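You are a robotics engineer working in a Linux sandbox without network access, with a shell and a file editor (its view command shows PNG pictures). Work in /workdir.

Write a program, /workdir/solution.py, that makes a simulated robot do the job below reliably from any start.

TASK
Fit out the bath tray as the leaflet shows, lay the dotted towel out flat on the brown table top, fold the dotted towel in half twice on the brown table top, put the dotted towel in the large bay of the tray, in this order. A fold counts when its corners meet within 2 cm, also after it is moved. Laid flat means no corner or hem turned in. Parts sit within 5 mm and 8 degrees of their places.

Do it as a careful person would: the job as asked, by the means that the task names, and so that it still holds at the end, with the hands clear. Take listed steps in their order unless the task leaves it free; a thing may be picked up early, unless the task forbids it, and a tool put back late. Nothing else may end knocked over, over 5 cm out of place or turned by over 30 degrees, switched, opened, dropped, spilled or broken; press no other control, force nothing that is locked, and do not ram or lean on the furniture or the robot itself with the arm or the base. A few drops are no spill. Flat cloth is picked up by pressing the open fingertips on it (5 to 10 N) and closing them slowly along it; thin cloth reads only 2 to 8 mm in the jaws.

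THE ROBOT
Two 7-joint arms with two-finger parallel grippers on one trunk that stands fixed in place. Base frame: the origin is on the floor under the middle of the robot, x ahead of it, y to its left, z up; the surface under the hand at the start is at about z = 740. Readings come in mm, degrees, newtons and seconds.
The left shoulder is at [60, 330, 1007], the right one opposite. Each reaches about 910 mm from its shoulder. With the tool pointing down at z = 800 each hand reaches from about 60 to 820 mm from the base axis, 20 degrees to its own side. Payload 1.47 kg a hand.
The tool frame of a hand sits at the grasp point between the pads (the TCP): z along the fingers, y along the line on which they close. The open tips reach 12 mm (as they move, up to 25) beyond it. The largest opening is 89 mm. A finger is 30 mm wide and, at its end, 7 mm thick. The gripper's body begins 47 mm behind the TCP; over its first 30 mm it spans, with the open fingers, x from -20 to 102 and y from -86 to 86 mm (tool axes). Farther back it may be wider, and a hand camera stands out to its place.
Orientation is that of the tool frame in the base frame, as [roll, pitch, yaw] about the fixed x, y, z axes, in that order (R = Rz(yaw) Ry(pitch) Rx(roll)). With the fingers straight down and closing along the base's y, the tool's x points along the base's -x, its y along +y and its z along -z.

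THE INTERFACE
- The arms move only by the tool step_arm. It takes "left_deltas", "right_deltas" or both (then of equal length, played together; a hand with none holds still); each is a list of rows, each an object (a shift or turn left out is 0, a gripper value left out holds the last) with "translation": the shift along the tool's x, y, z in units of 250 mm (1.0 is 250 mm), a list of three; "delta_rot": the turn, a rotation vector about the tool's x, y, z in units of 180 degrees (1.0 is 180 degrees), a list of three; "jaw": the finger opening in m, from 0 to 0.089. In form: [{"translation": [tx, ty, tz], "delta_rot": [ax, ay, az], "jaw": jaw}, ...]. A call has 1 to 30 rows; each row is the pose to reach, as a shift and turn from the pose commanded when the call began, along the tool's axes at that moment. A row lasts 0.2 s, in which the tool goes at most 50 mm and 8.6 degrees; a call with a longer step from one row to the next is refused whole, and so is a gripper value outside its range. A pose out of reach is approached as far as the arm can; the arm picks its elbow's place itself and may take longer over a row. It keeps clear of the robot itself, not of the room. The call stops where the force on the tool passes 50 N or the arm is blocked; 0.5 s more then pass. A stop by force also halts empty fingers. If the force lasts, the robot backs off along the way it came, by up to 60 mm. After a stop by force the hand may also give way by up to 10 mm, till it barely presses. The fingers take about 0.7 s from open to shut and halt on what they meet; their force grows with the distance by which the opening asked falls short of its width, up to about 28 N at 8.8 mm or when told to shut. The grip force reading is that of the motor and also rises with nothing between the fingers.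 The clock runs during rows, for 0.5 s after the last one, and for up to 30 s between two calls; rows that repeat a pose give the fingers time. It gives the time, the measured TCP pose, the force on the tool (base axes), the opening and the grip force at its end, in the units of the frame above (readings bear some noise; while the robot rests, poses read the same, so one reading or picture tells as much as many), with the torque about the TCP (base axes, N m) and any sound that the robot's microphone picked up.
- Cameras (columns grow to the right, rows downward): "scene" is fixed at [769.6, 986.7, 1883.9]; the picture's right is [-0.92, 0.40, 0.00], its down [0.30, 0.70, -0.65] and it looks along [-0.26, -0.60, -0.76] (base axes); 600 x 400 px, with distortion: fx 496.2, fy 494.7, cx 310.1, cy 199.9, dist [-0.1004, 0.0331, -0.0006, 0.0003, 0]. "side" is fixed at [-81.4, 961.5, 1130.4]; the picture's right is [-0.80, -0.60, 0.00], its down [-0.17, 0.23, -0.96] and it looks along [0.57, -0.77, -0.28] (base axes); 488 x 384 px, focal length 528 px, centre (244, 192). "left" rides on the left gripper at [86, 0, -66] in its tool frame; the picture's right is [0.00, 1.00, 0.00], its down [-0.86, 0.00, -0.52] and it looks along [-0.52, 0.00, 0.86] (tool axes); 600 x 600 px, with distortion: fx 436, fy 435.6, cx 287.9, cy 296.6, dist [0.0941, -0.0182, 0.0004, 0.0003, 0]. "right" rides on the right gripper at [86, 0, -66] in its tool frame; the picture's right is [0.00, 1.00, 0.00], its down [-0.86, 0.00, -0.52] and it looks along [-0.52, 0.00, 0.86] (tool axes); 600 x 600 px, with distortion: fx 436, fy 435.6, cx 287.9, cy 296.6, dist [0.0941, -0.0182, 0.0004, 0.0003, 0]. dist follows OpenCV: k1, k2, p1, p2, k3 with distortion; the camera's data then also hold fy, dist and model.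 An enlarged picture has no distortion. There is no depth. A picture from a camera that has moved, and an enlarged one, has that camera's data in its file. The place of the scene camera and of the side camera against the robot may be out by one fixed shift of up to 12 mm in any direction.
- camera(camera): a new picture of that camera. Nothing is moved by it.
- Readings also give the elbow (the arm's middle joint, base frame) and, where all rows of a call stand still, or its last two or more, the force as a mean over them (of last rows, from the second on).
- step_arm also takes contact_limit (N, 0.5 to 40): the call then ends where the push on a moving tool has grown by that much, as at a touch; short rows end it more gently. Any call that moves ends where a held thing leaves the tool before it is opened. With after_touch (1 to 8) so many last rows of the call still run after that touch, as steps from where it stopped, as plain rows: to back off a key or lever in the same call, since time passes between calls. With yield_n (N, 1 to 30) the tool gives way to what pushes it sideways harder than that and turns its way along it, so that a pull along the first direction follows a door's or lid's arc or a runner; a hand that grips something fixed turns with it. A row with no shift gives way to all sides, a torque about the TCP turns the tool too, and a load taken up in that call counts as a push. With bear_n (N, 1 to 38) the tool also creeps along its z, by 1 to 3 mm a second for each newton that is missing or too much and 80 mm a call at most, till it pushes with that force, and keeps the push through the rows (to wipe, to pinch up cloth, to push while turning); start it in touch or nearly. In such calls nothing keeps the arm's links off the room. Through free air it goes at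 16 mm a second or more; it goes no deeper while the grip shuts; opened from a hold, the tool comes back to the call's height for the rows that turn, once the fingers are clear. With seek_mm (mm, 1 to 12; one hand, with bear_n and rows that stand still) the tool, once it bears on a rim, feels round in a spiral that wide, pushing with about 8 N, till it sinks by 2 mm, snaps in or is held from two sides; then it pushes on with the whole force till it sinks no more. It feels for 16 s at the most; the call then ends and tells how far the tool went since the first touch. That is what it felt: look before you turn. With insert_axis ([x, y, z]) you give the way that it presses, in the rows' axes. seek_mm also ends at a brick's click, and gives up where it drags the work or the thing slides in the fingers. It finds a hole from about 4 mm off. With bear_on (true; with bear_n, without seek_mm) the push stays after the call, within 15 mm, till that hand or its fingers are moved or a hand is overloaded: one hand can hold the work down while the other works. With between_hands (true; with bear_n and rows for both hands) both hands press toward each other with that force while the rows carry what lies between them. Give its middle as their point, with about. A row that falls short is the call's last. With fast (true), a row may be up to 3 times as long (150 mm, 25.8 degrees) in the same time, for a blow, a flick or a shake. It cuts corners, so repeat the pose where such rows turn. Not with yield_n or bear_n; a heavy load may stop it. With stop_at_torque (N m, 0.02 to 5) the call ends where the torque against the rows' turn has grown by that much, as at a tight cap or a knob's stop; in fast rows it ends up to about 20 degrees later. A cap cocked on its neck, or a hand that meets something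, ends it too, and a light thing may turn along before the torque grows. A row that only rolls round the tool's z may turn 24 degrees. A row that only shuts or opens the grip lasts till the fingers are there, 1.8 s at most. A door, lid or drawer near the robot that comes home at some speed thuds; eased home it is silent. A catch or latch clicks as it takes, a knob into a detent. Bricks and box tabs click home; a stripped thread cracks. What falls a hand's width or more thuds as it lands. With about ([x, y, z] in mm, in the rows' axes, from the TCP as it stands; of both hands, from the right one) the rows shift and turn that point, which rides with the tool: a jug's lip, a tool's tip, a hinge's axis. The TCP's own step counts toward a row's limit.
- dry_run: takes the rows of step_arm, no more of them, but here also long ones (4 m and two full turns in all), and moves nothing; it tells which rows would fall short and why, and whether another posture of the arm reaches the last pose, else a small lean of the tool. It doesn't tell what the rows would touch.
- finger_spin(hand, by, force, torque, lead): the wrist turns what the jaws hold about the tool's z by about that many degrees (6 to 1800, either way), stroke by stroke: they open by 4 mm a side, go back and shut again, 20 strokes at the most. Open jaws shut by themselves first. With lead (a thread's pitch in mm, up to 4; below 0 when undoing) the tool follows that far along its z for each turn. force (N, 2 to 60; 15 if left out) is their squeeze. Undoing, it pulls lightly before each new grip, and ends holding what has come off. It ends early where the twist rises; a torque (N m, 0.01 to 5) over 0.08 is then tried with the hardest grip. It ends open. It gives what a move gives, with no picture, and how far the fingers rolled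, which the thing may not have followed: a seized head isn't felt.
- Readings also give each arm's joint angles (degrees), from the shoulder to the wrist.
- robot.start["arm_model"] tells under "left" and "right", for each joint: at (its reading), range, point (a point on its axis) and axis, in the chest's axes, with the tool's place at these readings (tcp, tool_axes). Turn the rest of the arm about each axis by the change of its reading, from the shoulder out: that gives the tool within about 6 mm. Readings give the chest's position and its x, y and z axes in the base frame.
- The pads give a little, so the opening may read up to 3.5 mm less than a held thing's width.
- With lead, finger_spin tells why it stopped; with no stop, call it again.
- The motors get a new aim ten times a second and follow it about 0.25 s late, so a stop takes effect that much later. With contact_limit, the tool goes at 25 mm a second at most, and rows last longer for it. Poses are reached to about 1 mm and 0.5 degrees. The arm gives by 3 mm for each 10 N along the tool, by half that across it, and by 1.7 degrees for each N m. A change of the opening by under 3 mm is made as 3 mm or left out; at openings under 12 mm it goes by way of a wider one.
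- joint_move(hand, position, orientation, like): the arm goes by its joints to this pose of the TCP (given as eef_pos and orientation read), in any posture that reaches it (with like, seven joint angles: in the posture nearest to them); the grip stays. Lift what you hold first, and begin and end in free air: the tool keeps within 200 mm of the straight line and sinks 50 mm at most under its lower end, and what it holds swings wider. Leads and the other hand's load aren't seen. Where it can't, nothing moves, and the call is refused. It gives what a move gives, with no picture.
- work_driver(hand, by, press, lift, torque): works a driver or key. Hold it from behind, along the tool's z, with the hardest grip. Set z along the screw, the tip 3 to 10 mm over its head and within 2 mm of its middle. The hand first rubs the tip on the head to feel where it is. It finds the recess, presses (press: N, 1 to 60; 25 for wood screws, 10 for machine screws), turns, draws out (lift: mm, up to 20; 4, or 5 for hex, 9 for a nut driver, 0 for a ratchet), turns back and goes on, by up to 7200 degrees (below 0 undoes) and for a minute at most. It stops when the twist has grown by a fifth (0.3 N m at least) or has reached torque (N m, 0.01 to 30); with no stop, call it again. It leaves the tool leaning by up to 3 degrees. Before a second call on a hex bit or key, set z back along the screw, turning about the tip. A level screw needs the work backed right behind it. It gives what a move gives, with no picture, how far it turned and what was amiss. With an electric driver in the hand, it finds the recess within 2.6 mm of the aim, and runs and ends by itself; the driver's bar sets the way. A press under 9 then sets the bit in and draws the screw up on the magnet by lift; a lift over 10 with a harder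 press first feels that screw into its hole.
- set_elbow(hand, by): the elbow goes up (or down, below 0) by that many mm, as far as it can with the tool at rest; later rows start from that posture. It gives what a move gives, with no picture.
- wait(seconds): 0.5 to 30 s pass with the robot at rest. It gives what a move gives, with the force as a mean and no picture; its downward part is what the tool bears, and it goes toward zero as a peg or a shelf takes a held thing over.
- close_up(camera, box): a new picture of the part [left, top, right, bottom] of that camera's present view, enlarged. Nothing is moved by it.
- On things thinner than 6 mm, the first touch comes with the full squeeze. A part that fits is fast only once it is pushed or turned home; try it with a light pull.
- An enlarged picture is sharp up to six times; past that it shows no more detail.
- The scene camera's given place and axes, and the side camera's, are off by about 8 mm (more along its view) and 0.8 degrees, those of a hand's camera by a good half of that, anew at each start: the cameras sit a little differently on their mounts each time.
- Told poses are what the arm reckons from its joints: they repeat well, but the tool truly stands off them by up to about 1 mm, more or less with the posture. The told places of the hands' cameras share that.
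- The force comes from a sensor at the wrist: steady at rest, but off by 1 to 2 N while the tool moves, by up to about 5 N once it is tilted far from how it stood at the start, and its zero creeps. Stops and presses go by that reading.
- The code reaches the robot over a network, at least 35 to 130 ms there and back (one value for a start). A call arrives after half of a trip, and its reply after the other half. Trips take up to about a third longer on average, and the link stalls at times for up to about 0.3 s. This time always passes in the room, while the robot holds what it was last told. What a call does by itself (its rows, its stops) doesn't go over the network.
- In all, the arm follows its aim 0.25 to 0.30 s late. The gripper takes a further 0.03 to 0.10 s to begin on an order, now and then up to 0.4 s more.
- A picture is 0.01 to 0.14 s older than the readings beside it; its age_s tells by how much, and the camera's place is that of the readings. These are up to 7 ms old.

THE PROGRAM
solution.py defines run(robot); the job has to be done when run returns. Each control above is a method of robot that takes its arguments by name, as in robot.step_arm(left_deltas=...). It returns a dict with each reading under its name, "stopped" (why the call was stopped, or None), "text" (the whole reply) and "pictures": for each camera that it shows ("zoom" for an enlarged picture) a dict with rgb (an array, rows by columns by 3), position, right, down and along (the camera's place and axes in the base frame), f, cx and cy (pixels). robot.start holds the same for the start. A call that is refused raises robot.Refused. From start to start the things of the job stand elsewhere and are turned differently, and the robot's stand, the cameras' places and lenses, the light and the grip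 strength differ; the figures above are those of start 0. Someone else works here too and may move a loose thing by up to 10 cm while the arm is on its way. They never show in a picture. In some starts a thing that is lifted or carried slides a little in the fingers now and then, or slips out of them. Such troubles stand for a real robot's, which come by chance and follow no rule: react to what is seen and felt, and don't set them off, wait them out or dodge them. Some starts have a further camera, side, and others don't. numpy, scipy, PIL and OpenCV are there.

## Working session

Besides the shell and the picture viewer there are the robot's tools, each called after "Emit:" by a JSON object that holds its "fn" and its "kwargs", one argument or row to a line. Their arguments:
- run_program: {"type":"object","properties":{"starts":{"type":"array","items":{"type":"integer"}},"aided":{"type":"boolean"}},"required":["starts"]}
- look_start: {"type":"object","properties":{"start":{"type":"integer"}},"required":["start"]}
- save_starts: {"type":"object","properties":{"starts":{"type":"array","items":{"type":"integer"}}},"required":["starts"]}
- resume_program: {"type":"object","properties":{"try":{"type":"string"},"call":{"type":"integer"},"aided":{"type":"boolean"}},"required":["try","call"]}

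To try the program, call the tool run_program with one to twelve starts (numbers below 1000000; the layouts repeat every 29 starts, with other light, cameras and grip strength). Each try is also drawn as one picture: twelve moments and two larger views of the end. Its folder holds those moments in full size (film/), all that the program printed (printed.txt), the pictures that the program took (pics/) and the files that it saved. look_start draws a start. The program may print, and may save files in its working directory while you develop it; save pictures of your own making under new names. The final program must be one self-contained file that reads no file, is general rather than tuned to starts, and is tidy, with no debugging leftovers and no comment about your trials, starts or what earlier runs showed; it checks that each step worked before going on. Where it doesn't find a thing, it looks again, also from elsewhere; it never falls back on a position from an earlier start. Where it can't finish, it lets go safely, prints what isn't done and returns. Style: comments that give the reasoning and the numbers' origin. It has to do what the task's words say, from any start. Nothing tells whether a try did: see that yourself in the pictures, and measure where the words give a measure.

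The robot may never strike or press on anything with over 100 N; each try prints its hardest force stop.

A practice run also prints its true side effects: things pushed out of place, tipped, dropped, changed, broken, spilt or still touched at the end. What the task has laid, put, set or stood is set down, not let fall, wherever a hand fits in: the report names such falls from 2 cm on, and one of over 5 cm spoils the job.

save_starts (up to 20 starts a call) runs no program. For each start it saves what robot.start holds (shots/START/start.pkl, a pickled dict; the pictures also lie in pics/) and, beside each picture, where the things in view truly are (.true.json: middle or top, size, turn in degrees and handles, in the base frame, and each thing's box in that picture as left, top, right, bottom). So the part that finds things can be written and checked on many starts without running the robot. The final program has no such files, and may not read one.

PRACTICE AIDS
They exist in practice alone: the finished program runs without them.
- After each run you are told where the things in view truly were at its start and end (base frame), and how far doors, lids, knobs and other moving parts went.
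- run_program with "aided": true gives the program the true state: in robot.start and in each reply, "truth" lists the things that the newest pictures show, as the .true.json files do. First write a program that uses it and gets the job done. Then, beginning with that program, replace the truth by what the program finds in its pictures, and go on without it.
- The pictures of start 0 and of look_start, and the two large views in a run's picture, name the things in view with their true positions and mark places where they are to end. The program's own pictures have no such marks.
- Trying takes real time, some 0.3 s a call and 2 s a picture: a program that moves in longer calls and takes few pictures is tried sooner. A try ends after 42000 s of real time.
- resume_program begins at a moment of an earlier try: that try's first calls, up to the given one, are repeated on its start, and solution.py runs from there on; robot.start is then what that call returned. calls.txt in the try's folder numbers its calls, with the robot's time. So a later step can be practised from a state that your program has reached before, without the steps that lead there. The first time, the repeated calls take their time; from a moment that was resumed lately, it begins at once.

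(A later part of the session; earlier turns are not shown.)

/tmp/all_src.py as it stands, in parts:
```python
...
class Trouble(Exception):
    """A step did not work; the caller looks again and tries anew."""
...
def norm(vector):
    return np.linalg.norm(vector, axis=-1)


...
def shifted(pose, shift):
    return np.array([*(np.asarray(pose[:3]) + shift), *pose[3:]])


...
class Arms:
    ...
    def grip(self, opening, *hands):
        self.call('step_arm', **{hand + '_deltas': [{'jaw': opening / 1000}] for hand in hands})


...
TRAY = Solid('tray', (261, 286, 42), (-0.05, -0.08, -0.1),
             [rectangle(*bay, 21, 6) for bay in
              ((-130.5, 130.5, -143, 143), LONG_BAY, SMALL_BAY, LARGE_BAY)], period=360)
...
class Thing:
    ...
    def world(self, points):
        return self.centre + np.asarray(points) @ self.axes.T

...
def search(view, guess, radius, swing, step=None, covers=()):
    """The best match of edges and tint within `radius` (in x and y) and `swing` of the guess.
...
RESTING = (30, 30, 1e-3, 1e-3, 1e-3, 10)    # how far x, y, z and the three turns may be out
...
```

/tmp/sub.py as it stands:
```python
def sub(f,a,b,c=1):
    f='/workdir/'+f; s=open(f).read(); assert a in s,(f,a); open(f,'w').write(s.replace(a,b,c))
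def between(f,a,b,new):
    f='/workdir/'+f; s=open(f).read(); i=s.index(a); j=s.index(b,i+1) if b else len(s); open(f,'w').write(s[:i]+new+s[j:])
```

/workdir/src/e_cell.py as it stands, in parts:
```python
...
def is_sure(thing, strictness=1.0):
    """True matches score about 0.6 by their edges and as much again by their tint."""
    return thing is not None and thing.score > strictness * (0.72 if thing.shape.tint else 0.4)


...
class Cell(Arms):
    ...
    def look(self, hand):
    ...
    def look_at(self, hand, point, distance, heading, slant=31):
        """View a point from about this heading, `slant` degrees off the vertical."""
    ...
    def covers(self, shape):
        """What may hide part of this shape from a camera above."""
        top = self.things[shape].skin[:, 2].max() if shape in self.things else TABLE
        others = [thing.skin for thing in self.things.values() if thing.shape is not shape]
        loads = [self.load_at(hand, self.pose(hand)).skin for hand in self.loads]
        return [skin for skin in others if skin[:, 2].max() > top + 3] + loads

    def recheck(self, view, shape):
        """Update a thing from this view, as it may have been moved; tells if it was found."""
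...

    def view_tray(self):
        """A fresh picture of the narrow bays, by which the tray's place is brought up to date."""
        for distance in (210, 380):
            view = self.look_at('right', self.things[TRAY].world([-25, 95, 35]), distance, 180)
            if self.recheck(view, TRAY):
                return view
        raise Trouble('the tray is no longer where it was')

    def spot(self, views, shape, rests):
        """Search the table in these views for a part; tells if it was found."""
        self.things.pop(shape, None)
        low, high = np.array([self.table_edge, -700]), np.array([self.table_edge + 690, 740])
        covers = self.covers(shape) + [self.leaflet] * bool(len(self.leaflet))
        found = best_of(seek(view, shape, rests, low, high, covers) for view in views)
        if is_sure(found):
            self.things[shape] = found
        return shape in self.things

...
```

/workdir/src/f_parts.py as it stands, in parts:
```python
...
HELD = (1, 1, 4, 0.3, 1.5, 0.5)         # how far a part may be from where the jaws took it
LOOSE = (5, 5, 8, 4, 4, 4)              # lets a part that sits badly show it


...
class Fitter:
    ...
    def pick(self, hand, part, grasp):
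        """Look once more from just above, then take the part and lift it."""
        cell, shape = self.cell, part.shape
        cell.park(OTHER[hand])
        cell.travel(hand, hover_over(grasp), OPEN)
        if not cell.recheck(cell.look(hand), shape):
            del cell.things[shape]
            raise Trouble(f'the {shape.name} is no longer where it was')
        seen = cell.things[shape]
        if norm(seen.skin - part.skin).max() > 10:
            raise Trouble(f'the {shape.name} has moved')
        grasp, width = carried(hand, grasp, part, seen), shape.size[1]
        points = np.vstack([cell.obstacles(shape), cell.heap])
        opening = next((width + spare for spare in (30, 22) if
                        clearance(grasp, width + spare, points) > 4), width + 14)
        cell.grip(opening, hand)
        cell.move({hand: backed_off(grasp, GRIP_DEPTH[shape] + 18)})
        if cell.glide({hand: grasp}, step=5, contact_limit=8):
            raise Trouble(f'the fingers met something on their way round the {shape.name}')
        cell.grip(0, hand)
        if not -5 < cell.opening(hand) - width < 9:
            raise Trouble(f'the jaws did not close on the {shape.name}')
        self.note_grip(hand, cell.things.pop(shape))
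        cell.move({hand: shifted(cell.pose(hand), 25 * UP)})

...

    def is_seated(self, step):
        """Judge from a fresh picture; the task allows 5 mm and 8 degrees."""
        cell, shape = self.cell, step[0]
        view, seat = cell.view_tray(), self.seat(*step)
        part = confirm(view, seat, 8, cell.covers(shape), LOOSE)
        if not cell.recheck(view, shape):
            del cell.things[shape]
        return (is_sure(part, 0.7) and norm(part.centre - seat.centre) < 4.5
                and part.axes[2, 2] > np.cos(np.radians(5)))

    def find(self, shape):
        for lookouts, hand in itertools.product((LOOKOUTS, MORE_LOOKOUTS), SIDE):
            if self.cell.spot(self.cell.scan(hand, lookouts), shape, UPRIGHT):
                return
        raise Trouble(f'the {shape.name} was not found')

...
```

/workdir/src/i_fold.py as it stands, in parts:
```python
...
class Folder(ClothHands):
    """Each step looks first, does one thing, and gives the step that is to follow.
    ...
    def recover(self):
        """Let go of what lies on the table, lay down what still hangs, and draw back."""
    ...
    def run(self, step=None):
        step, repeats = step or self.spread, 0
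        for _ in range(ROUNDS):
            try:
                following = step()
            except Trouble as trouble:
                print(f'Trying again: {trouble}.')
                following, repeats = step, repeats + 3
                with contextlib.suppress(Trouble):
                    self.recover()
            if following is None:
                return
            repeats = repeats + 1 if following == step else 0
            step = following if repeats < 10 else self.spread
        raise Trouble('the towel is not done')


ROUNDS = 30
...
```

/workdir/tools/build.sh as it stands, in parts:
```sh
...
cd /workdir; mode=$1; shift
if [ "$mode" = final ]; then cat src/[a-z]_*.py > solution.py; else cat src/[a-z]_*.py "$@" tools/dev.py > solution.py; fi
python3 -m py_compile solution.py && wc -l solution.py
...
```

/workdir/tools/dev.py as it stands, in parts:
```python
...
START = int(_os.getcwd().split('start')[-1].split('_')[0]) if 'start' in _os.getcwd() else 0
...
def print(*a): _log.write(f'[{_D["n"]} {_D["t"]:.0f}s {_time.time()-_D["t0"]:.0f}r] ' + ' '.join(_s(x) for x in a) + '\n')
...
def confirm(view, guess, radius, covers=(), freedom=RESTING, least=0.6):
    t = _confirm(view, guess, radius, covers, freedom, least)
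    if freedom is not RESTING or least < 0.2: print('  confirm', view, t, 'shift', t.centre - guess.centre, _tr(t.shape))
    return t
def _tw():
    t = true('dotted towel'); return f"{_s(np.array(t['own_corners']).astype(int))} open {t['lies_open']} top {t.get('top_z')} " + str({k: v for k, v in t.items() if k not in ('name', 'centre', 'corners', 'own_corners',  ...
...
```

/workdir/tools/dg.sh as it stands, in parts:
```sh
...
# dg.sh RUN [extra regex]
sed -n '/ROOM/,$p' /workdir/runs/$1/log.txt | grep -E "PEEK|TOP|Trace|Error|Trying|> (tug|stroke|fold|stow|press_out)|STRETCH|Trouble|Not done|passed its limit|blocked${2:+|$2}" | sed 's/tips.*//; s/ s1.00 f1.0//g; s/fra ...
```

```bash
cd /workdir && grep -H "Trying again" runs/027_*/log.txt runs/009_*/log.txt runs/008_*/log.txt 2>/dev/null | sed 's/runs\///; s/\/log.txt//; s/ [0-9]*s [0-9]*r\] Trying again//' | cut -c1-110 | awk -F: '{k=$1 $3; if(!(k in s)){s[k]=1; print}}' | head -60; echo; grep -H "load off" runs/027_*/log.txt | python3 -c "
import sys,re
last=None
for l in sys.stdin:
    m=re.search(r'start(\d+).*?\[(\d+) .*load off \[(.*?)\] tilt (\d+)',l); v=[float(x) for x in m[3].split(',')]
    if max(map(abs,v))>4 and (m[1],int(m[2])//8)!=last: last=(m[1],int(m[2])//8); print(m[1],m[2],v,m[4],end=' | ')
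"
```

```text
027_start100:[35: the move was stopped: stopped in row 6 (left hand): the held thing left the tool; the comman
027_start100:[156: no hand can take the orange bottle where it stands.
027_start103:[112: no hand can take the orange bottle where it stands.
027_start103:[176: no hand can take the soap where it stands.
027_start106:[126: no hand can take the orange bottle where it stands.
027_start106:[194: no hand can take the soap where it stands.
027_start106:[475: there is no clear way for the right hand.
027_start109:[39: the bottle stand does not go in.
027_start109:[144: no hand can take the orange bottle where it stands.
027_start109:[235: the right hand does not get hold of the towel.
027_start114:[143: the orange bottle was not found.
027_start114:[279: the fingers met something on their way round the soap dish.
027_start114:[286: the soap dish has moved.
027_start114:[360: the left hand fell short.
027_start114:[600: there is no clear way for the right hand.
027_start115:[63: the move was stopped: stopped in row 5 (left hand): the held thing left the tool; the comman
027_start115:[99: no hand can take the green bottle where it stands.
027_start87:[86: the white bottle is no longer where it was.
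027_start87:[162: no hand can take the orange bottle where it stands.
027_start87:[227: no hand can take the soap where it stands.
027_start87:[250: the left hand fell short.
027_start89:[91: the move was stopped: stopped in row 4 (left hand): the held thing left the tool; the command
027_start89:[157: no hand can take the orange bottle where it stands.
027_start89:[193: no hand can take the soap dish where it stands.
027_start89:[394: the right hand fell short.
027_start89:[416: the towel has moved.
027_start90:[41: the bottle stand is no longer where it was.
027_start90:[233: there is no room to lay the towel.
027_start90:[277: the towel offers no place to take it by.
027_start92:[31: the fingers met something on their way round the bottle stand.
027_start92:[37: the bottle stand has moved.
027_start92:[82: no hand can take the green bottle where it stands.
027_start92:[195: the move was stopped: stopped in row 14 (right hand): the held thing left the tool; the comm
027_start96:[62: the move was stopped: stopped in row 10 (right hand): the held thing left the tool; the comma
027_start96:[155: no hand can take the orange bottle where it stands.
027_start96:[226: the right hand fell short.
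027_start97:[136: the orange bottle was not found.
027_start97:[327: the left hand fell short.
027_start97:[562: the towel has moved.
009_start10:[55: no hand can take the bottle stand where it stands.
009_start22:[118: the white bottle is no longer where it was.
009_start22:[158: the white bottle has moved.
009_start26:[31: the fingers met something on their way round the bottle stand.
009_start26:[35: the bottle stand has moved.
009_start26:[205: no hand can take the soap where it stands.
008_start0:[86: no hand can take the green bottle where it stands.
008_start10:[86: no hand can take the green bottle where it stands.
008_start2:[86: no hand can take the green bottle where it stands.
008_start22:[73: no hand can take the green bottle where it stands.
008_start24:[86: no hand can take the green bottle where it stands.
008_start26:[73: no hand can take the green bottle where it stands.

100 35 [-18.6, -59.4, 115.7] 0 | 100 52 [1.1, 0.1, 6.6] 0 | 100 69 [0.9, 0.9, 8.4] 0 | 100 97 [-0.3, 0.5, 8.3] 0 | 100 125 [-1.3, 0.8, 8.6] 0 | 100 153 [-0.8, 0.2, 8.3] 0 | 100 189 [0.3, 1.6, 10.1] 0 | 100 201 [-0.3, 0.6, 5.5] 0 | 100 217 [0.4, 0.3, 4.2] 0 | 103 38 [-1.0, 1.0, 10.0] 0 | 103 66 [-1.2, -0.4, 9.6] 0 | 103 81 [-1.2, -0.2, 9.7] 0 | 103 109 [0.4, 0.5, 8.8] 0 | 103 145 [-0.4, -0.9, 9.5] 0 | 103 173 [-1.0, 0.7, 4.8] 0 | 106 52 [-1.0, 0.1, 11.2] 0 | 106 80 [-1.0, -0.6, 9.9] 0 | 106 108 [-1.4, 0.1, 9.3] 0 | 106 123 [-0.7, -0.4, 8.6] 0 | 106 162 [-0.1, -2.0, 10.1] 0 | 106 191 [-0.2, -1.0, 4.3] 0 | 109 34 [-18.7, -0.1, 28.0] 43 | 109 40 [-3.7, -0.2, 16.5] 8 | 109 57 [0.2, 1.6, 10.2] 0 | 109 85 [-0.8, 0.5, 8.7] 0 | 109 113 [-1.2, -0.4, 8.9] 0 | 109 141 [-0.4, -0.1, 9.9] 0 | 109 164 [0.3, 0.8, 10.8] 0 | 114 38 [0.3, 0.7, 9.1] 0 | 114 66 [-0.3, -0.7, 9.1] 0 | 114 101 [0.1, -0.2, 9.0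] 0 | 114 116 [0.3, -0.7, 10.2] 0 | 114 314 [0.8, -0.1, 10.6] 0 | 115 51 [1.6, 1.4, 11.1] 0 | 115 63 [40.5, -37.7, 114.0] 0 | 115 96 [-0.2, -0.3, 8.3] 0 | 115 130 [0.5, -0.1, 8.5] 0 | 115 158 [0.6, -0.1, 9.5] 0 | 115 170 [-8.8, -8.2, 115.2] 0 | 115 199 [0.8, -0.5, 4.2] 0 | 115 203 [0.4, 0.5, 9.9] 0 | 115 226 [0.4, -1.1, 25.0] 0 | 115 255 [1.7, 0.4, 4.3] 0 | 87 52 [1.2, 0.3, 10.1] 0 | 87 80 [0.7, 0.1, 9.6] 0 | 87 131 [-0.3, -0.0, 8.7] 0 | 87 159 [0.3, 0.1, 10.8] 0 | 87 195 [0.2, -1.2, 9.7] 0 | 89 46 [0.5, -0.2, 12.4] 0 | 89 49 [0.8, 0.5, 11.7] 0 | 89 79 [0.6, -0.2, 8.7] 0 | 89 91 [98.9, -53.7, 22.6] 1 | 89 126 [0.3, -0.3, 8.1] 0 | 89 154 [-0.0, -0.4, 8.1] 0 | 89 174 [-0.2, 0.5, 4.8] 0 | 89 176 [0.6, 0.7, 5.0] 0 | 89 186 [0.5, 0.1, 7.0] 0 | 90 34 [-56.7, -0.4, 0.2] 0 | 90 186 [1.4, -0.3, 9.8] 0 | 92 51 [0.5, 0.2, 10.1] 0 | 92 79 [-0.9, 0.1, 8.6] 0 | 92 99 [-0.4, -0.4, 4.6] 0 | 92 115 [-0.7, -1.0, 10.2] 0 | 92 143 [-0.6, -0.0, 10.5] 0 | 92 154 [0.1, -4.5, -1.3] 0 | 92 171 [-0.9, 0.2, 10.0] 0 | 92 195 [4.9, -82.9, 133.8] 0 | 92 221 [-0.3, 0.0, 4.7] 0 | 96 35 [0.8, -0.7, 5.9] 0 | 96 51 [0.9, -0.6, 10.6] 0 | 96 62 [20.5, -88.5, 86.1] 0 | 96 96 [-0.3, 1.5, 9.3] 0 | 96 124 [-0.5, 0.2, 8.0] 0 | 96 152 [-0.5, -0.5, 9.9] 0 | 96 172 [0.7, -0.9, 5.5] 0 | 96 189 [0.2, 1.2, 9.5] 0 | 97 51 [-0.1, 0.6, 9.9] 0 | 97 79 [-0.6, 1.1, 8.1] 0 | 97 94 [-0.4, -1.2, 10.0] 0 | 97 109 [-0.2, 0.3, 9.9] 0 | 97 292 [1.2, -0.0, 9.9] 0 | 
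```

```bash
cd /workdir && python3 - <<'EOF'
exec(open('/workdir/tools/sub.py').read())
between('src/e_cell.py',"    def view_tray","    def spot",'''    def view_tray(self, heading=165):
        """A fresh picture of the narrow bays from end to end, which also updates the tray."""
        for distance in (290, 420):
            view = self.look_at('right', self.things[TRAY].world([10, 75, 35]), distance, heading)
            if self.recheck(view, TRAY):
                return view
        raise Trouble('the tray is no longer where it was')

''')
between('src/f_parts.py',"    def is_seated","    def find(",'''    def is_seated(self, step):
        """Judge from slanting views, in which a part that sits high or askew seems shifted."""
        cell, shape = self.cell, step[0]
        for heading in (165, 115):
            view = cell.view_tray(heading)
            seat = cell.things[shape] = self.seat(*step)
            part = confirm(view, seat, 10, cell.covers(shape), least=0.4)
            if is_sure(part, 0.7) and norm(part.centre - seat.centre) < 4.5:
                return True
        del cell.things[shape]
        return False

''')
sub('src/f_parts.py',"LOOSE = (5, 5, 8, 4, 4, 4)              # lets a part that sits badly show it\n","")
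sub('src/f_parts.py',"""        cell.grip(0, hand)
        if not -5""","""        if cell.recheck(cell.look(hand), shape) and norm(cell.things[shape].centre - seen.centre) > 4:
            raise Trouble(f'the {shape.name} has moved between the fingers')
        cell.things[shape] = seen
        cell.grip(0, hand)
        if not -5""")
sub('src/i_fold.py',"""        step, repeats = step or self.spread, 0
        for _ in range(ROUNDS):
            try:
                following = step()
            except Trouble as trouble:
                print(f'Trying again: {trouble}.')
                following, repeats = step, repeats + 3
                with contextlib.suppress(Trouble):
                    self.recover()
""","""        step, repeats = step or self.spread, 0
        with contextlib.suppress(Trouble):
            self.recover()
        for _ in range(ROUNDS):
            try:
                following = step()
            except Trouble as trouble:
                print(f'Trying again: {trouble}.')
                following, repeats = step, repeats + 3
                with contextlib.suppress(Trouble):
                    self.recover()
""")
sub('tools/dev.py',"if freedom is not RESTING or least < 0.2:","if freedom is not RESTING or least in (0.1, 0.4):")
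EOF
cat > exp/b1.py <<'EOF'


_stow = Folder.stow
def stow(self):
    global STOW_BITE
    STOW_BITE = (45, 60, 72)[START % 3]; return _stow(self)
Folder.stow = stow
_carry = Folder.carry
def carry(self, ways, step=30):
    if step < 40: [self.cell.look(h) for h in ways]; print('PEEK held', _tw())
    _carry(self, ways, step)
    if step < 40: [self.cell.look(h) for h in ways]; print('PEEK laid', _tw())
Folder.carry = carry
_let_go = Folder.let_go
def let_go(self, hand, *a):
    _let_go(self, hand, *a); self.cell.look(hand); print('PEEK let', hand, _tw())
Folder.let_go = let_go
LIMIT = 6500
EOF
tools/build.sh dev exp/b1.py && python3 tools/mocktest.py 7 | cut -c1-100; cat tools/dg.sh
```

```text
2267 solution.py
## 7 (395.0, -257.0) [ 726. -162.] [11. 95.] cpu 1.8 
    fold2 call 164 hands 6 [541. 219. 762. 181.  -0.   0.] [433. 203. 791.  33.  -0.  21.] {'left': 
    fold2 call 165 hands 4 [541. 209. 774. 181.   0.   0.] [433. 203. 791.  33.  -0.  21.] {'left': 
#!/bin/sh
# dg.sh RUN [extra regex]
sed -n '/ROOM/,$p' /workdir/runs/$1/log.txt | grep -E "PEEK|TOP|Trace|Error|Trying|> (tug|stroke|fold|stow|press_out)|STRETCH|Trouble|Not done|passed its limit|blocked${2:+|$2}" | sed 's/tips.*//; s/ s1.00 f1.0//g; s/frame .* sides/sides/; s/ [0-9]*r\]/]/; s/<<run_path.*//' | cut -c1-170
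```

Emit:
{"fn": "run_program", "kwargs": {
  "starts": [116,118,119,121,122,124,125,127,129,132,138,141],
  "aided": true
}}

```text
start 116: the program ran to its end; ended at 802 s after 413 calls; force stops 0; side effects: none; picture: runs/032_start116/film.png
truly, at the start (base frame, mm): bottle stand middle [387.0, 312.0, 765.0], turned 120.0 degrees; small shampoo bottle middle [572.0, 503.0, 785.0], turned -98.0 degrees; small conditioner bottle middle [422.0, 605.0, 785.0], turned 71.0 degrees; small body wash bottle middle [437.0, 496.0, 785.0], turned 69.0 degrees; blue soap dish middle [529.0, 281.0, 765.0], turned 45.0 degrees; yuzu soap middle [502.0, 423.0, 753.0], turned 2.0 degrees; dotted towel middle [505.0, 148.0, 762.0], its own corners [[503.0, 129.0, 741.0], [618.0, 114.0, 748.0], [429.0, 98.0, 772.0], [340.0, 139.0, 741.0]], 22% lying open; brown table top top [640.0, 50.0, 740.0], turned -90.0 degrees; large bay of the tray top [475.0, -280.0, 746.0], turned -90.0 degrees; cypress bath tray middle [475.0, -250.0, 761.0], turned -90.0 degrees; leaflet middle [765.0, -68.0, 873.0], turned -94.0 degrees
truly, at the end (base frame, mm): bottle stand middle [523.0, -141.0, 771.0], turned 90.0 degrees; small shampoo bottle middle [571.0, -141.0, 791.0], turned -71.0 degrees; small conditioner bottle middle [523.0, -141.0, 791.0], turned 59.0 degrees; small body wash bottle middle [475.0, -142.0, 791.0], turned -15.0 degrees; blue soap dish middle [399.0, -142.0, 771.0], turned -90.0 degrees; yuzu soap middle [401.0, -143.0, 801.0], turned 90.0 degrees; dotted towel middle [474.0, -286.0, 752.0], its own corners [[363.0, -218.0, 747.0], [384.0, -229.0, 767.0], [387.0, -218.0, 747.0], [375.0, -221.0, 748.0]], 25% lying open; brown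 table top top [640.0, 50.0, 740.0], turned -90.0 degrees; large bay of the tray top [476.0, -280.0, 746.0], turned -90.0 degrees; cypress bath tray middle [476.0, -250.0, 761.0], turned -90.0 degrees; leaflet middle [765.0, -68.0, 873.0], turned -94.0 degrees

start 118: the program ran to its end; ended at 1353 s after 707 calls; force stops 0; side effects: tenugui is still touched; picture: runs/032_start118/film.png
truly, at the start (base frame, mm): bottle stand middle [430.0, 383.0, 765.0], turned 119.0 degrees; small shampoo bottle middle [241.0, 450.0, 785.0], turned 43.0 degrees; small conditioner bottle middle [472.0, 263.0, 785.0], turned 93.0 degrees; small body wash bottle middle [323.0, 480.0, 785.0], turned 105.0 degrees; blue soap dish middle [708.0, 456.0, 765.0], turned -17.0 degrees; yuzu soap middle [423.0, 525.0, 753.0], turned -126.0 degrees; dotted towel middle [379.0, 52.0, 763.0], its own corners [[408.0, 62.0, 741.0], [503.0, 31.0, 752.0], [308.0, -28.0, 781.0], [230.0, 4.0, 741.0]], 23% lying open; brown table top top [540.0, 50.0, 740.0], turned -90.0 degrees; large bay of the tray top [375.0, -280.0, 746.0], turned -90.0 degrees; cypress bath tray middle [375.0, -250.0, 761.0], turned -90.0 degrees; leaflet middle [717.0, 99.0, 873.0], turned -87.0 degrees
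truly, at the end (base frame, mm): bottle stand middle [421.0, -142.0, 771.0], turned 90.0 degrees; small shampoo bottle middle [469.0, -142.0, 791.0], turned -31.0 degrees; small conditioner bottle middle [421.0, -142.0, 791.0], turned 60.0 degrees; small body wash bottle middle [373.0, -143.0, 791.0], turned 38.0 degrees; blue soap dish middle [296.0, -141.0, 771.0], turned 90.0 degrees; yuzu soap middle [423.0, 525.0, 753.0], turned -126.0 degrees; dotted towel middle [473.0, 177.0, 744.0], its own corners [[545.0, 364.0, 760.0], [540.0, 365.0, 749.0], [554.0, -20.0, 749.0], [508.0, 9.0, 751.0]], 47% lying open; brown table top top [540.0, 50.0, 740.0], turned -90.0 degrees; large bay of the tray top [375.0, -280.0, 746.0], turned -90.0 degrees; cypress bath tray middle [375.0, -250.0, 761.0], turned -90.0 degrees; leaflet middle [717.0, 99.0, 873.0], turned -87.0 degrees
EXC

start 119: the program ran to its end; ended at 790 s after 431 calls; force stops 0; side effects: none; picture: runs/032_start119/film.png
truly, at the start (base frame, mm): bottle stand middle [371.0, 367.0, 765.0], turned 0.0 degrees; small shampoo bottle middle [577.0, 270.0, 785.0], turned 5.0 degrees; small conditioner bottle middle [598.0, 370.0, 785.0], turned 101.0 degrees; small body wash bottle middle [439.0, 326.0, 785.0], turned 166.0 degrees; blue soap dish middle [579.0, 184.0, 765.0], turned 110.0 degrees; yuzu soap middle [670.0, 406.0, 753.0], turned 116.0 degrees; dotted towel middle [523.0, -21.0, 762.0], its own corners [[533.0, -8.0, 741.0], [640.0, -30.0, 746.0], [456.0, -50.0, 767.0], [397.0, -94.0, 741.0]], 21% lying open; brown table top top [690.0, -50.0, 740.0], turned -90.0 degrees; large bay of the tray top [525.0, -380.0, 746.0], turned -90.0 degrees; cypress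 bath tray middle [525.0, -350.0, 761.0], turned -90.0 degrees
truly, at the end (base frame, mm): bottle stand middle [572.0, -241.0, 771.0], turned 90.0 degrees; small shampoo bottle middle [621.0, -240.0, 791.0], turned 12.0 degrees; small conditioner bottle middle [572.0, -240.0, 791.0], turned 98.0 degrees; small body wash bottle middle [525.0, -241.0, 791.0], turned 115.0 degrees; blue soap dish middle [446.0, -242.0, 771.0], turned 90.0 degrees; yuzu soap middle [447.0, -242.0, 801.0], turned 91.0 degrees; dotted towel middle [536.0, -395.0, 751.0], its own corners [[428.0, -320.0, 747.0], [433.0, -319.0, 749.0], [453.0, -319.0, 747.0], [452.0, -317.0, 749.0]], 26% lying open; brown table top top [690.0, -50.0, 740.0], turned -90.0 degrees; large bay of the tray top [525.0, -380.0, 746.0], turned -90.0 degrees; cypress bath tray middle [525.0, -350.0, 761.0], turned -90.0 degrees

start 121: the program ran to its end; ended at 1159 s after 585 calls; force stops 0; side effects: none; picture: runs/032_start121/film.png
truly, at the start (base frame, mm): bottle stand middle [411.0, 204.0, 765.0], turned 11.0 degrees; small shampoo bottle middle [676.0, 238.0, 785.0], turned 55.0 degrees; small conditioner bottle middle [750.0, 292.0, 785.0], turned -127.0 degrees; small body wash bottle middle [470.0, 394.0, 785.0], turned -3.0 degrees; blue soap dish middle [787.0, 185.0, 765.0], turned 159.0 degrees; yuzu soap middle [544.0, 242.0, 753.0], turned -62.0 degrees; dotted towel middle [601.0, -38.0, 762.0], its own corners [[603.0, -34.0, 741.0], [717.0, -81.0, 748.0], [509.0, -25.0, 756.0], [437.0, -36.0, 741.0]], 21% lying open; brown table top top [690.0, -100.0, 740.0], turned -90.0 degrees; large bay of the tray top [525.0, -430.0, 746.0], turned -90.0 degrees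; cypress bath tray middle [525.0, -400.0, 761.0], turned -90.0 degrees; folded blue t-shirt middle [522.0, 975.0, 771.0], turned -89.0 degrees
truly, at the end (base frame, mm): bottle stand middle [573.0, -290.0, 771.0], turned -90.0 degrees; small shampoo bottle middle [622.0, -290.0, 791.0], turned 49.0 degrees; small conditioner bottle middle [572.0, -289.0, 791.0], turned 172.0 degrees; small body wash bottle middle [526.0, -289.0, 791.0], turned -10.0 degrees; blue soap dish middle [448.0, -289.0, 771.0], turned 90.0 degrees; yuzu soap middle [448.0, -289.0, 801.0], turned -91.0 degrees; dotted towel middle [535.0, -425.0, 751.0], its own corners [[446.0, -355.0, 747.0], [442.0, -370.0, 747.0], [438.0, -349.0, 754.0], [427.0, -354.0, 756.0]], 27% lying open; brown table top top [690.0, -100.0, 740.0], turned -90.0 degrees; large bay of the tray top [524.0, -428.0, 746.0], turned -90.0 degrees; cypress bath tray middle [524.0, -398.0, 761.0], turned -90.0 degrees

start 122: the program ran to its end; ended at 1084 s after 574 calls; force stops 0; side effects: tenugui is still touched; picture: runs/032_start122/film.png
truly, at the start (base frame, mm): bottle stand middle [536.0, 101.0, 765.0], turned -159.0 degrees; small shampoo bottle middle [421.0, 362.0, 785.0], turned 38.0 degrees; small conditioner bottle middle [629.0, 18.0, 785.0], turned 41.0 degrees; small body wash bottle middle [432.0, 275.0, 785.0], turned 84.0 degrees; blue soap dish middle [586.0, 311.0, 765.0], turned -67.0 degrees; yuzu soap middle [787.0, 86.0, 753.0], turned 163.0 degrees; dotted towel middle [554.0, -69.0, 762.0], its own corners [[581.0, -65.0, 741.0], [678.0, -70.0, 751.0], [495.0, -84.0, 766.0], [406.0, -128.0, 742.0]], 22% lying open; brown table top top [690.0, -150.0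, 740.0], turned -90.0 degrees; large bay of the tray top [525.0, -480.0, 746.0], turned -90.0 degrees; cypress bath tray middle [525.0, -450.0, 761.0], turned -90.0 degrees
truly, at the end (base frame, mm): bottle stand middle [573.0, -343.0, 771.0], turned 90.0 degrees; small shampoo bottle middle [621.0, -344.0, 791.0], turned -81.0 degrees; small conditioner bottle middle [482.0, 260.0, 756.0], turned -61.0 degrees; small body wash bottle middle [525.0, -342.0, 791.0], turned -2.0 degrees; blue soap dish middle [448.0, -341.0, 771.0], turned -90.0 degrees; yuzu soap middle [882.0, 95.0, 753.0], turned 162.0 degrees; dotted towel middle [432.0, 63.0, 743.0], its own corners [[340.0, 259.0, 661.0], [553.0, 245.0, 804.0], [556.0, -103.0, 819.0], [346.0, -132.0, 682.0]], 75% lying open; brown table top top [690.0, -150.0, 740.0], turned -90.0 degrees; large bay of the tray top [526.0, -480.0, 746.0], turned -90.0 degrees; leaflet middle [827.0, -294.0, 873.0], turned -81.0 degrees; cypress bath tray middle [526.0, -450.0, 761.0], turned -90.0 degrees
EXC

start 124: the program ran to its end; ended at 868 s after 457 calls; force stops 0; side effects: tenugui is still touched; picture: runs/032_start124/film.png
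truly, at the start (base frame, mm): bottle stand middle [499.0, 284.0, 765.0], turned 146.0 degrees; small shampoo bottle middle [674.0, 412.0, 785.0], turned 40.0 degrees; small conditioner bottle middle [461.0, 438.0, 785.0], turned 30.0 degrees; small body wash bottle middle [487.0, 169.0, 785.0], turned 22.0 degrees; blue soap dish middle [714.0, 187.0, 765.0], turned 42.0 degrees; yuzu soap middle [810.0, 355.0, 753.0], turned 67.0 degrees; dotted towel middle [611.0, 74.0, 760.0], its own corners [[627.0, 72.0, 741.0], [716.0, 4.0, 750.0], [524.0, 58.0, 756.0], [457.0, 75.0, 741.0]], 23% lying open; brown table top top [740.0, 0.0, 740.0], turned -90.0 degrees; large bay of the tray top [575.0, -330.0, 746.0], turned -90.0 degrees; cypress bath tray middle [575.0, -300.0, 761.0], turned -90.0 degrees
truly, at the end (base frame, mm): bottle stand middle [518.0, -76.0, 765.0], turned 90.0 degrees; small shampoo bottle middle [689.0, 404.0, 785.0], turned 29.0 degrees; small conditioner bottle middle [461.0, 438.0, 785.0], turned 30.0 degrees; small body wash bottle middle [718.0, 170.0, 756.0], turned 88.0 degrees; blue soap dish middle [735.0, 183.0, 765.0], turned 41.0 degrees; yuzu soap middle [810.0, 355.0, 753.0], turned 67.0 degrees; dotted towel middle [629.0, 261.0, 750.0], its own corners [[649.0, 485.0, 745.0], [483.0, 284.0, 750.0], [652.0, 52.0, 770.0], [607.0, 246.0, 747.0]], 34% lying open; brown table top top [740.0, 0.0, 740.0], turned -90.0 degrees; large bay of the tray top [575.0, -330.0, 746.0], turned -90.0 degrees; leaflet middle [974.0, -102.0, 873.0], turned -89.0 degrees; cypress bath tray middle [575.0, -300.0, 761.0], turned -90.0 degrees
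EXC

start 125: the program ran to its end; ended at 1008 s after 515 calls; force stops 0; side effects: none; picture: runs/032_start125/film.png
truly, at the start (base frame, mm): bottle stand middle [690.0, 335.0, 765.0], turned -25.0 degrees; small shampoo bottle middle [536.0, 220.0, 785.0], turned 102.0 degrees; small conditioner bottle middle [474.0, 430.0, 785.0], turned 16.0 degrees; small body wash bottle middle [469.0, 172.0, 785.0], turned 85.0 degrees; blue soap dish middle [733.0, 496.0, 765.0], turned 137.0 degrees; yuzu soap middle [599.0, 505.0, 753.0], turned 58.0 degrees; dotted towel middle [604.0, 110.0, 760.0], its own corners [[617.0, 116.0, 741.0], [714.0, 51.0, 746.0], [512.0, 114.0, 765.0], [446.0, 110.0, 741.0]], 22% lying open; brown table top top [740.0, 0.0, 740.0], turned -90.0 degrees; large bay of the tray top [575.0, -330.0, 746.0], turned -90.0 degrees; cypress bath tray middle [575.0, -300.0, 761.0], turned -90.0 degrees; leaflet middle [836.0, -131.0, 873.0], turned -95.0 degrees
truly, at the end (base frame, mm): bottle stand middle [604.0, 380.0, 765.0], turned 135.0 degrees; small shampoo bottle middle [598.0, 200.0, 756.0], turned 82.0 degrees; small conditioner bottle middle [474.0, 430.0, 785.0], turned 16.0 degrees; small body wash bottle middle [571.0, 172.0, 756.0], turned 82.0 degrees; blue soap dish middle [496.0, -192.0, 771.0], turned 90.0 degrees; yuzu soap middle [497.0, -192.0, 801.0], turned 89.0 degrees; dotted towel middle [563.0, 91.0, 745.0], its own corners [[716.0, 283.0, 746.0], [411.0, 287.0, 741.0], [406.0, -117.0, 741.0], [718.0, -91.0, 751.0]], 95% lying open; brown table top top [740.0, 0.0, 740.0], turned -90.0 degrees; large bay of the tray top [575.0, -330.0, 746.0], turned -90.0 degrees; leaflet middle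 [836.0, -131.0, 873.0], turned -95.0 degrees; cypress bath tray middle [575.0, -300.0, 761.0], turned -90.0 degrees
EXC

start 127: the program ran to its end; ended at 931 s after 483 calls; force stops 0; side effects: none; picture: runs/032_start127/film.png
truly, at the start (base frame, mm): bottle stand middle [627.0, 204.0, 765.0], turned 131.0 degrees; small shampoo bottle middle [782.0, 295.0, 785.0], turned 104.0 degrees; small conditioner bottle middle [763.0, 149.0, 785.0], turned 34.0 degrees; small body wash bottle middle [485.0, 423.0, 785.0], turned 142.0 degrees; blue soap dish middle [682.0, 416.0, 765.0], turned 177.0 degrees; yuzu soap middle [579.0, 482.0, 753.0], turned 63.0 degrees; dotted towel middle [607.0, -31.0, 764.0], its own corners [[638.0, -24.0, 741.0], [700.0, -104.0, 748.0], [512.0, -16.0, 771.0], [461.0, -7.0, 741.0]], 19% lying open; brown table top top [740.0, -50.0, 740.0], turned -90.0 degrees; large bay of the tray top [575.0, -380.0, 746.0], turned -90.0 degrees; cypress bath tray middle [575.0, -350.0, 761.0], turned -90.0 degrees; leaflet middle [903.0, -162.0, 873.0], turned -93.0 degrees
truly, at the end (base frame, mm): bottle stand middle [620.0, -241.0, 771.0], turned 90.0 degrees; small shampoo bottle middle [667.0, -240.0, 791.0], turned 114.0 degrees; small conditioner bottle middle [619.0, -241.0, 791.0], turned -10.0 degrees; small body wash bottle middle [572.0, -240.0, 791.0], turned 18.0 degrees; blue soap dish middle [495.0, -242.0, 771.0], turned 91.0 degrees; yuzu soap middle [495.0, -242.0, 801.0], turned 92.0 degrees; dotted towel middle [575.0, -411.0, 752.0], its own corners [[474.0, -358.0, 747.0], [476.0, -347.0, 747.0], [461.0, -347.0, 747.0], [468.0, -355.0, 757.0]], 25% lying open; brown table top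 top [740.0, -50.0, 740.0], turned -90.0 degrees; large bay of the tray top [574.0, -380.0, 746.0], turned -90.0 degrees; cypress bath tray middle [574.0, -350.0, 761.0], turned -90.0 degrees

start 129: the program ran to its end; ended at 1225 s after 626 calls; force stops 0; side effects: tenugui is still touched; picture: runs/032_start129/film.png
truly, at the start (base frame, mm): bottle stand middle [662.0, 353.0, 765.0], turned -160.0 degrees; small shampoo bottle middle [632.0, 150.0, 785.0], turned 17.0 degrees; small conditioner bottle middle [505.0, 346.0, 785.0], turned 101.0 degrees; small body wash bottle middle [566.0, 198.0, 785.0], turned 85.0 degrees; blue soap dish middle [469.0, 259.0, 765.0], turned -177.0 degrees; yuzu soap middle [709.0, 31.0, 753.0], turned -118.0 degrees; dotted towel middle [604.0, -65.0, 761.0], its own corners [[624.0, -74.0, 741.0], [692.0, -156.0, 756.0], [509.0, -42.0, 750.0], [454.0, -7.0, 742.0]], 22% lying open; brown table top top [740.0, -150.0, 740.0], turned -90.0 degrees; large bay of the tray top [575.0, -480.0, 746.0], turned -90.0 degrees; cypress bath tray middle [575.0, -450.0, 761.0], turned -90.0 degrees
truly, at the end (base frame, mm): bottle stand middle [624.0, -341.0, 771.0], turned -90.0 degrees; small shampoo bottle middle [672.0, -341.0, 791.0], turned -54.0 degrees; small conditioner bottle middle [624.0, -340.0, 791.0], turned 63.0 degrees; small body wash bottle middle [575.0, -341.0, 791.0], turned -79.0 degrees; blue soap dish middle [506.0, -95.0, 765.0], turned 57.0 degrees; yuzu soap middle [738.0, 33.0, 753.0], turned -117.0 degrees; dotted towel middle [570.0, 55.0, 748.0], its own corners [[728.0, -145.0, 741.0], [447.0, -100.0, 749.0], [409.0, 257.0, 745.0], [720.0, 248.0, 745.0]],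 91% lying open; brown table top top [740.0, -150.0, 740.0], turned -90.0 degrees; large bay of the tray top [576.0, -480.0, 746.0], turned -90.0 degrees; leaflet middle [950.0, -122.0, 873.0], turned -93.0 degrees; cypress bath tray middle [576.0, -450.0, 761.0], turned -90.0 degrees
EXC

start 132: the program ran to its end; ended at 1144 s after 592 calls; force stops 1, the hardest at 51 N; side effects: tenugui is still touched; picture: runs/032_start132/film.png
truly, at the start (base frame, mm): bottle stand middle [327.0, 305.0, 765.0], turned -35.0 degrees; small shampoo bottle middle [482.0, 505.0, 785.0], turned 42.0 degrees; small conditioner bottle middle [515.0, 155.0, 785.0], turned -93.0 degrees; small body wash bottle middle [699.0, 339.0, 785.0], turned -128.0 degrees; blue soap dish middle [723.0, 251.0, 765.0], turned -112.0 degrees; yuzu soap middle [686.0, 495.0, 753.0], turned 144.0 degrees; dotted towel middle [451.0, 15.0, 762.0], its own corners [[486.0, 4.0, 744.0], [555.0, -59.0, 754.0], [359.0, 4.0, 756.0], [300.0, 47.0, 741.0]], 22% lying open; brown table top top [590.0, 0.0, 740.0], turned -90.0 degrees; large bay of the tray top [425.0, -330.0, 746.0], turned -90.0 degrees; cypress bath tray middle [425.0, -300.0, 761.0], turned -90.0 degrees; leaflet middle [707.0, -90.0, 873.0], turned -80.0 degrees
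truly, at the end (base frame, mm): bottle stand middle [471.0, -192.0, 771.0], turned -90.0 degrees; small shampoo bottle middle [519.0, -192.0, 791.0], turned 79.0 degrees; small conditioner bottle middle [471.0, -192.0, 791.0], turned -120.0 degrees; small body wash bottle middle [424.0, -193.0, 791.0], turned -153.0 degrees; blue soap dish middle [346.0, -192.0, 771.0], turned 90.0 degrees; yuzu soap middle [347.0, -193.0, 801.0], turned 91.0 degrees; dotted towel middle [423.0, 143.0, 743.0], its own corners [[283.0, 316.0, 768.0], [568.0, 335.0, 757.0], [578.0, -42.0, 755.0], [288.0, -63.0, 741.0]], 92% lying open; brown table top top [590.0, 0.0, 740.0], turned -90.0 degrees; large bay of the tray top [425.0, -330.0, 746.0], turned -90.0 degrees; cypress bath tray middle [425.0, -300.0, 761.0], turned -90.0 degrees; leaflet middle [707.0, -90.0, 873.0], turned -80.0 degrees
EXC

start 138: the program ran to its end; ended at 815 s after 403 calls; force stops 0; side effects: none; picture: runs/032_start138/film.png
truly, at the start (base frame, mm): bottle stand middle [528.0, 181.0, 765.0], turned -92.0 degrees; small shampoo bottle middle [689.0, 30.0, 785.0], turned 103.0 degrees; small conditioner bottle middle [804.0, 296.0, 785.0], turned -24.0 degrees; small body wash bottle middle [537.0, 283.0, 785.0], turned -93.0 degrees; blue soap dish middle [497.0, 82.0, 765.0], turned 50.0 degrees; yuzu soap middle [689.0, 264.0, 753.0], turned 99.0 degrees; dotted towel middle [613.0, -132.0, 763.0], its own corners [[629.0, -132.0, 741.0], [741.0, -152.0, 752.0], [527.0, -165.0, 761.0], [445.0, -146.0, 742.0]], 22% lying open; brown table top top [740.0, -150.0, 740.0], turned -90.0 degrees; large bay of the tray top [575.0, -480.0, 746.0], turned -90.0 degrees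; cypress bath tray middle [575.0, -450.0, 761.0], turned -90.0 degrees
truly, at the end (base frame, mm): bottle stand middle [625.0, -341.0, 771.0], turned -90.0 degrees; small shampoo bottle middle [674.0, -341.0, 791.0], turned -1.0 degrees; small conditioner bottle middle [626.0, -340.0, 791.0], turned -34.0 degrees; small body wash bottle middle [577.0, -341.0, 791.0], turned 168.0 degrees; blue soap dish middle [499.0, -341.0, 771.0], turned 89.0 degrees; yuzu soap middle [499.0, -342.0, 801.0], turned 89.0 degrees; dotted towel middle [588.0, -467.0, 757.0], its own corners [[473.0, -396.0, 747.0], [485.0, -419.0, 761.0], [684.0, -493.0, 747.0], [486.0, -406.0, 750.0]], 25% lying open; brown table top top [740.0, -150.0, 740.0], turned -90.0 degrees; large bay of the tray top [577.0, -479.0, 746.0], turned -90.0 degrees; cypress bath tray middle [577.0, -449.0, 761.0], turned -90.0 degrees

start 141: the program ran to its end; ended at 993 s after 523 calls; force stops 0; side effects: none; picture: runs/032_start141/film.png
truly, at the start (base frame, mm): bottle stand middle [565.0, 186.0, 765.0], turned -165.0 degrees; small shampoo bottle middle [419.0, 207.0, 785.0], turned -142.0 degrees; small conditioner bottle middle [685.0, 293.0, 785.0], turned -62.0 degrees; small body wash bottle middle [632.0, 432.0, 785.0], turned -107.0 degrees; blue soap dish middle [506.0, 409.0, 765.0], turned 161.0 degrees; yuzu soap middle [414.0, 436.0, 753.0], turned 176.0 degrees; dotted towel middle [595.0, 8.0, 761.0], its own corners [[604.0, 8.0, 741.0], [708.0, -49.0, 759.0], [502.0, -15.0, 742.0], [432.0, 18.0, 741.0]], 23% lying open; brown table top top [690.0, -50.0, 740.0], turned -90.0 degrees; large bay of the tray top [525.0, -380.0, 746.0], turned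 -90.0 degrees; cypress bath tray middle [525.0, -350.0, 761.0], turned -90.0 degrees
truly, at the end (base frame, mm): bottle stand middle [572.0, -241.0, 771.0], turned 90.0 degrees; small shampoo bottle middle [619.0, -241.0, 791.0], turned -168.0 degrees; small conditioner bottle middle [678.0, 196.0, 785.0], turned -59.0 degrees; small body wash bottle middle [523.0, -241.0, 791.0], turned 150.0 degrees; blue soap dish middle [447.0, -242.0, 771.0], turned 90.0 degrees; yuzu soap middle [446.0, -242.0, 801.0], turned 90.0 degrees; dotted towel middle [541.0, -389.0, 756.0], its own corners [[436.0, -329.0, 747.0], [594.0, -343.0, 747.0], [434.0, -314.0, 764.0], [424.0, -320.0, 750.0]], 25% lying open; brown table top top [690.0, -50.0, 740.0], turned -90.0 degrees; large bay of the tray top [525.0, -380.0, 746.0], turned -90.0 degrees; cypress bath tray middle [525.0, -350.0, 761.0], turned -90.0 degrees
```

```bash
cd /workdir && ls && ls src tools exp && wc -l src/*.py && ls -d tries/* 2>/dev/null | tail -15; cat tools/dg.sh
```

```text
__pycache__
exp
old
pics
runs
shots
solution.py
src
start0
tools
exp:
b1.py
e2.py
e3.py
h_towel_old.txt
k1.py
k2.py
lib0.py
lib1.py
quick.py
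r.py
r1.py
r2.py
r3.py
r4.py
r5.py
r6.py
r7.py
r8.py
t1.py
t2.py
tlib.py

src:
a_rig.py
b_models.py
c_vision.py
d_scene.py
e_cell.py
f_parts.py
g_cloth.py
h_towel.py
i_fold.py
z_run.py

tools:
brief.py
build.sh
cc.py
ctops.py
cview.py
dev.py
dg.sh
fv.py
jaws.py
layouts.pkl
mock.py
mocktest.py
part.sh
pinches.py
rooms.pkl
rooms.py
sheet.py
sub.py
sum.sh
tops.py
tw.py
vload.py
vs.py
zs.py
   214 src/a_rig.py
   146 src/b_models.py
   240 src/c_vision.py
    99 src/d_scene.py
   299 src/e_cell.py
   303 src/f_parts.py
   167 src/g_cloth.py
   289 src/h_towel.py
   396 src/i_fold.py
    11 src/z_run.py
  2164 total
#!/bin/sh
# dg.sh RUN [extra regex]
sed -n '/ROOM/,$p' /workdir/runs/$1/log.txt | grep -E "PEEK|TOP|Trace|Error|Trying|> (tug|stroke|fold|stow|press_out)|STRETCH|Trouble|Not done|passed its limit|blocked${2:+|$2}" | sed 's/tips.*//; s/ s1.00 f1.0//g; s/frame .* sides/sides/; s/ [0-9]*r\]/]/; s/<<run_path.*//' | cut -c1-170
```

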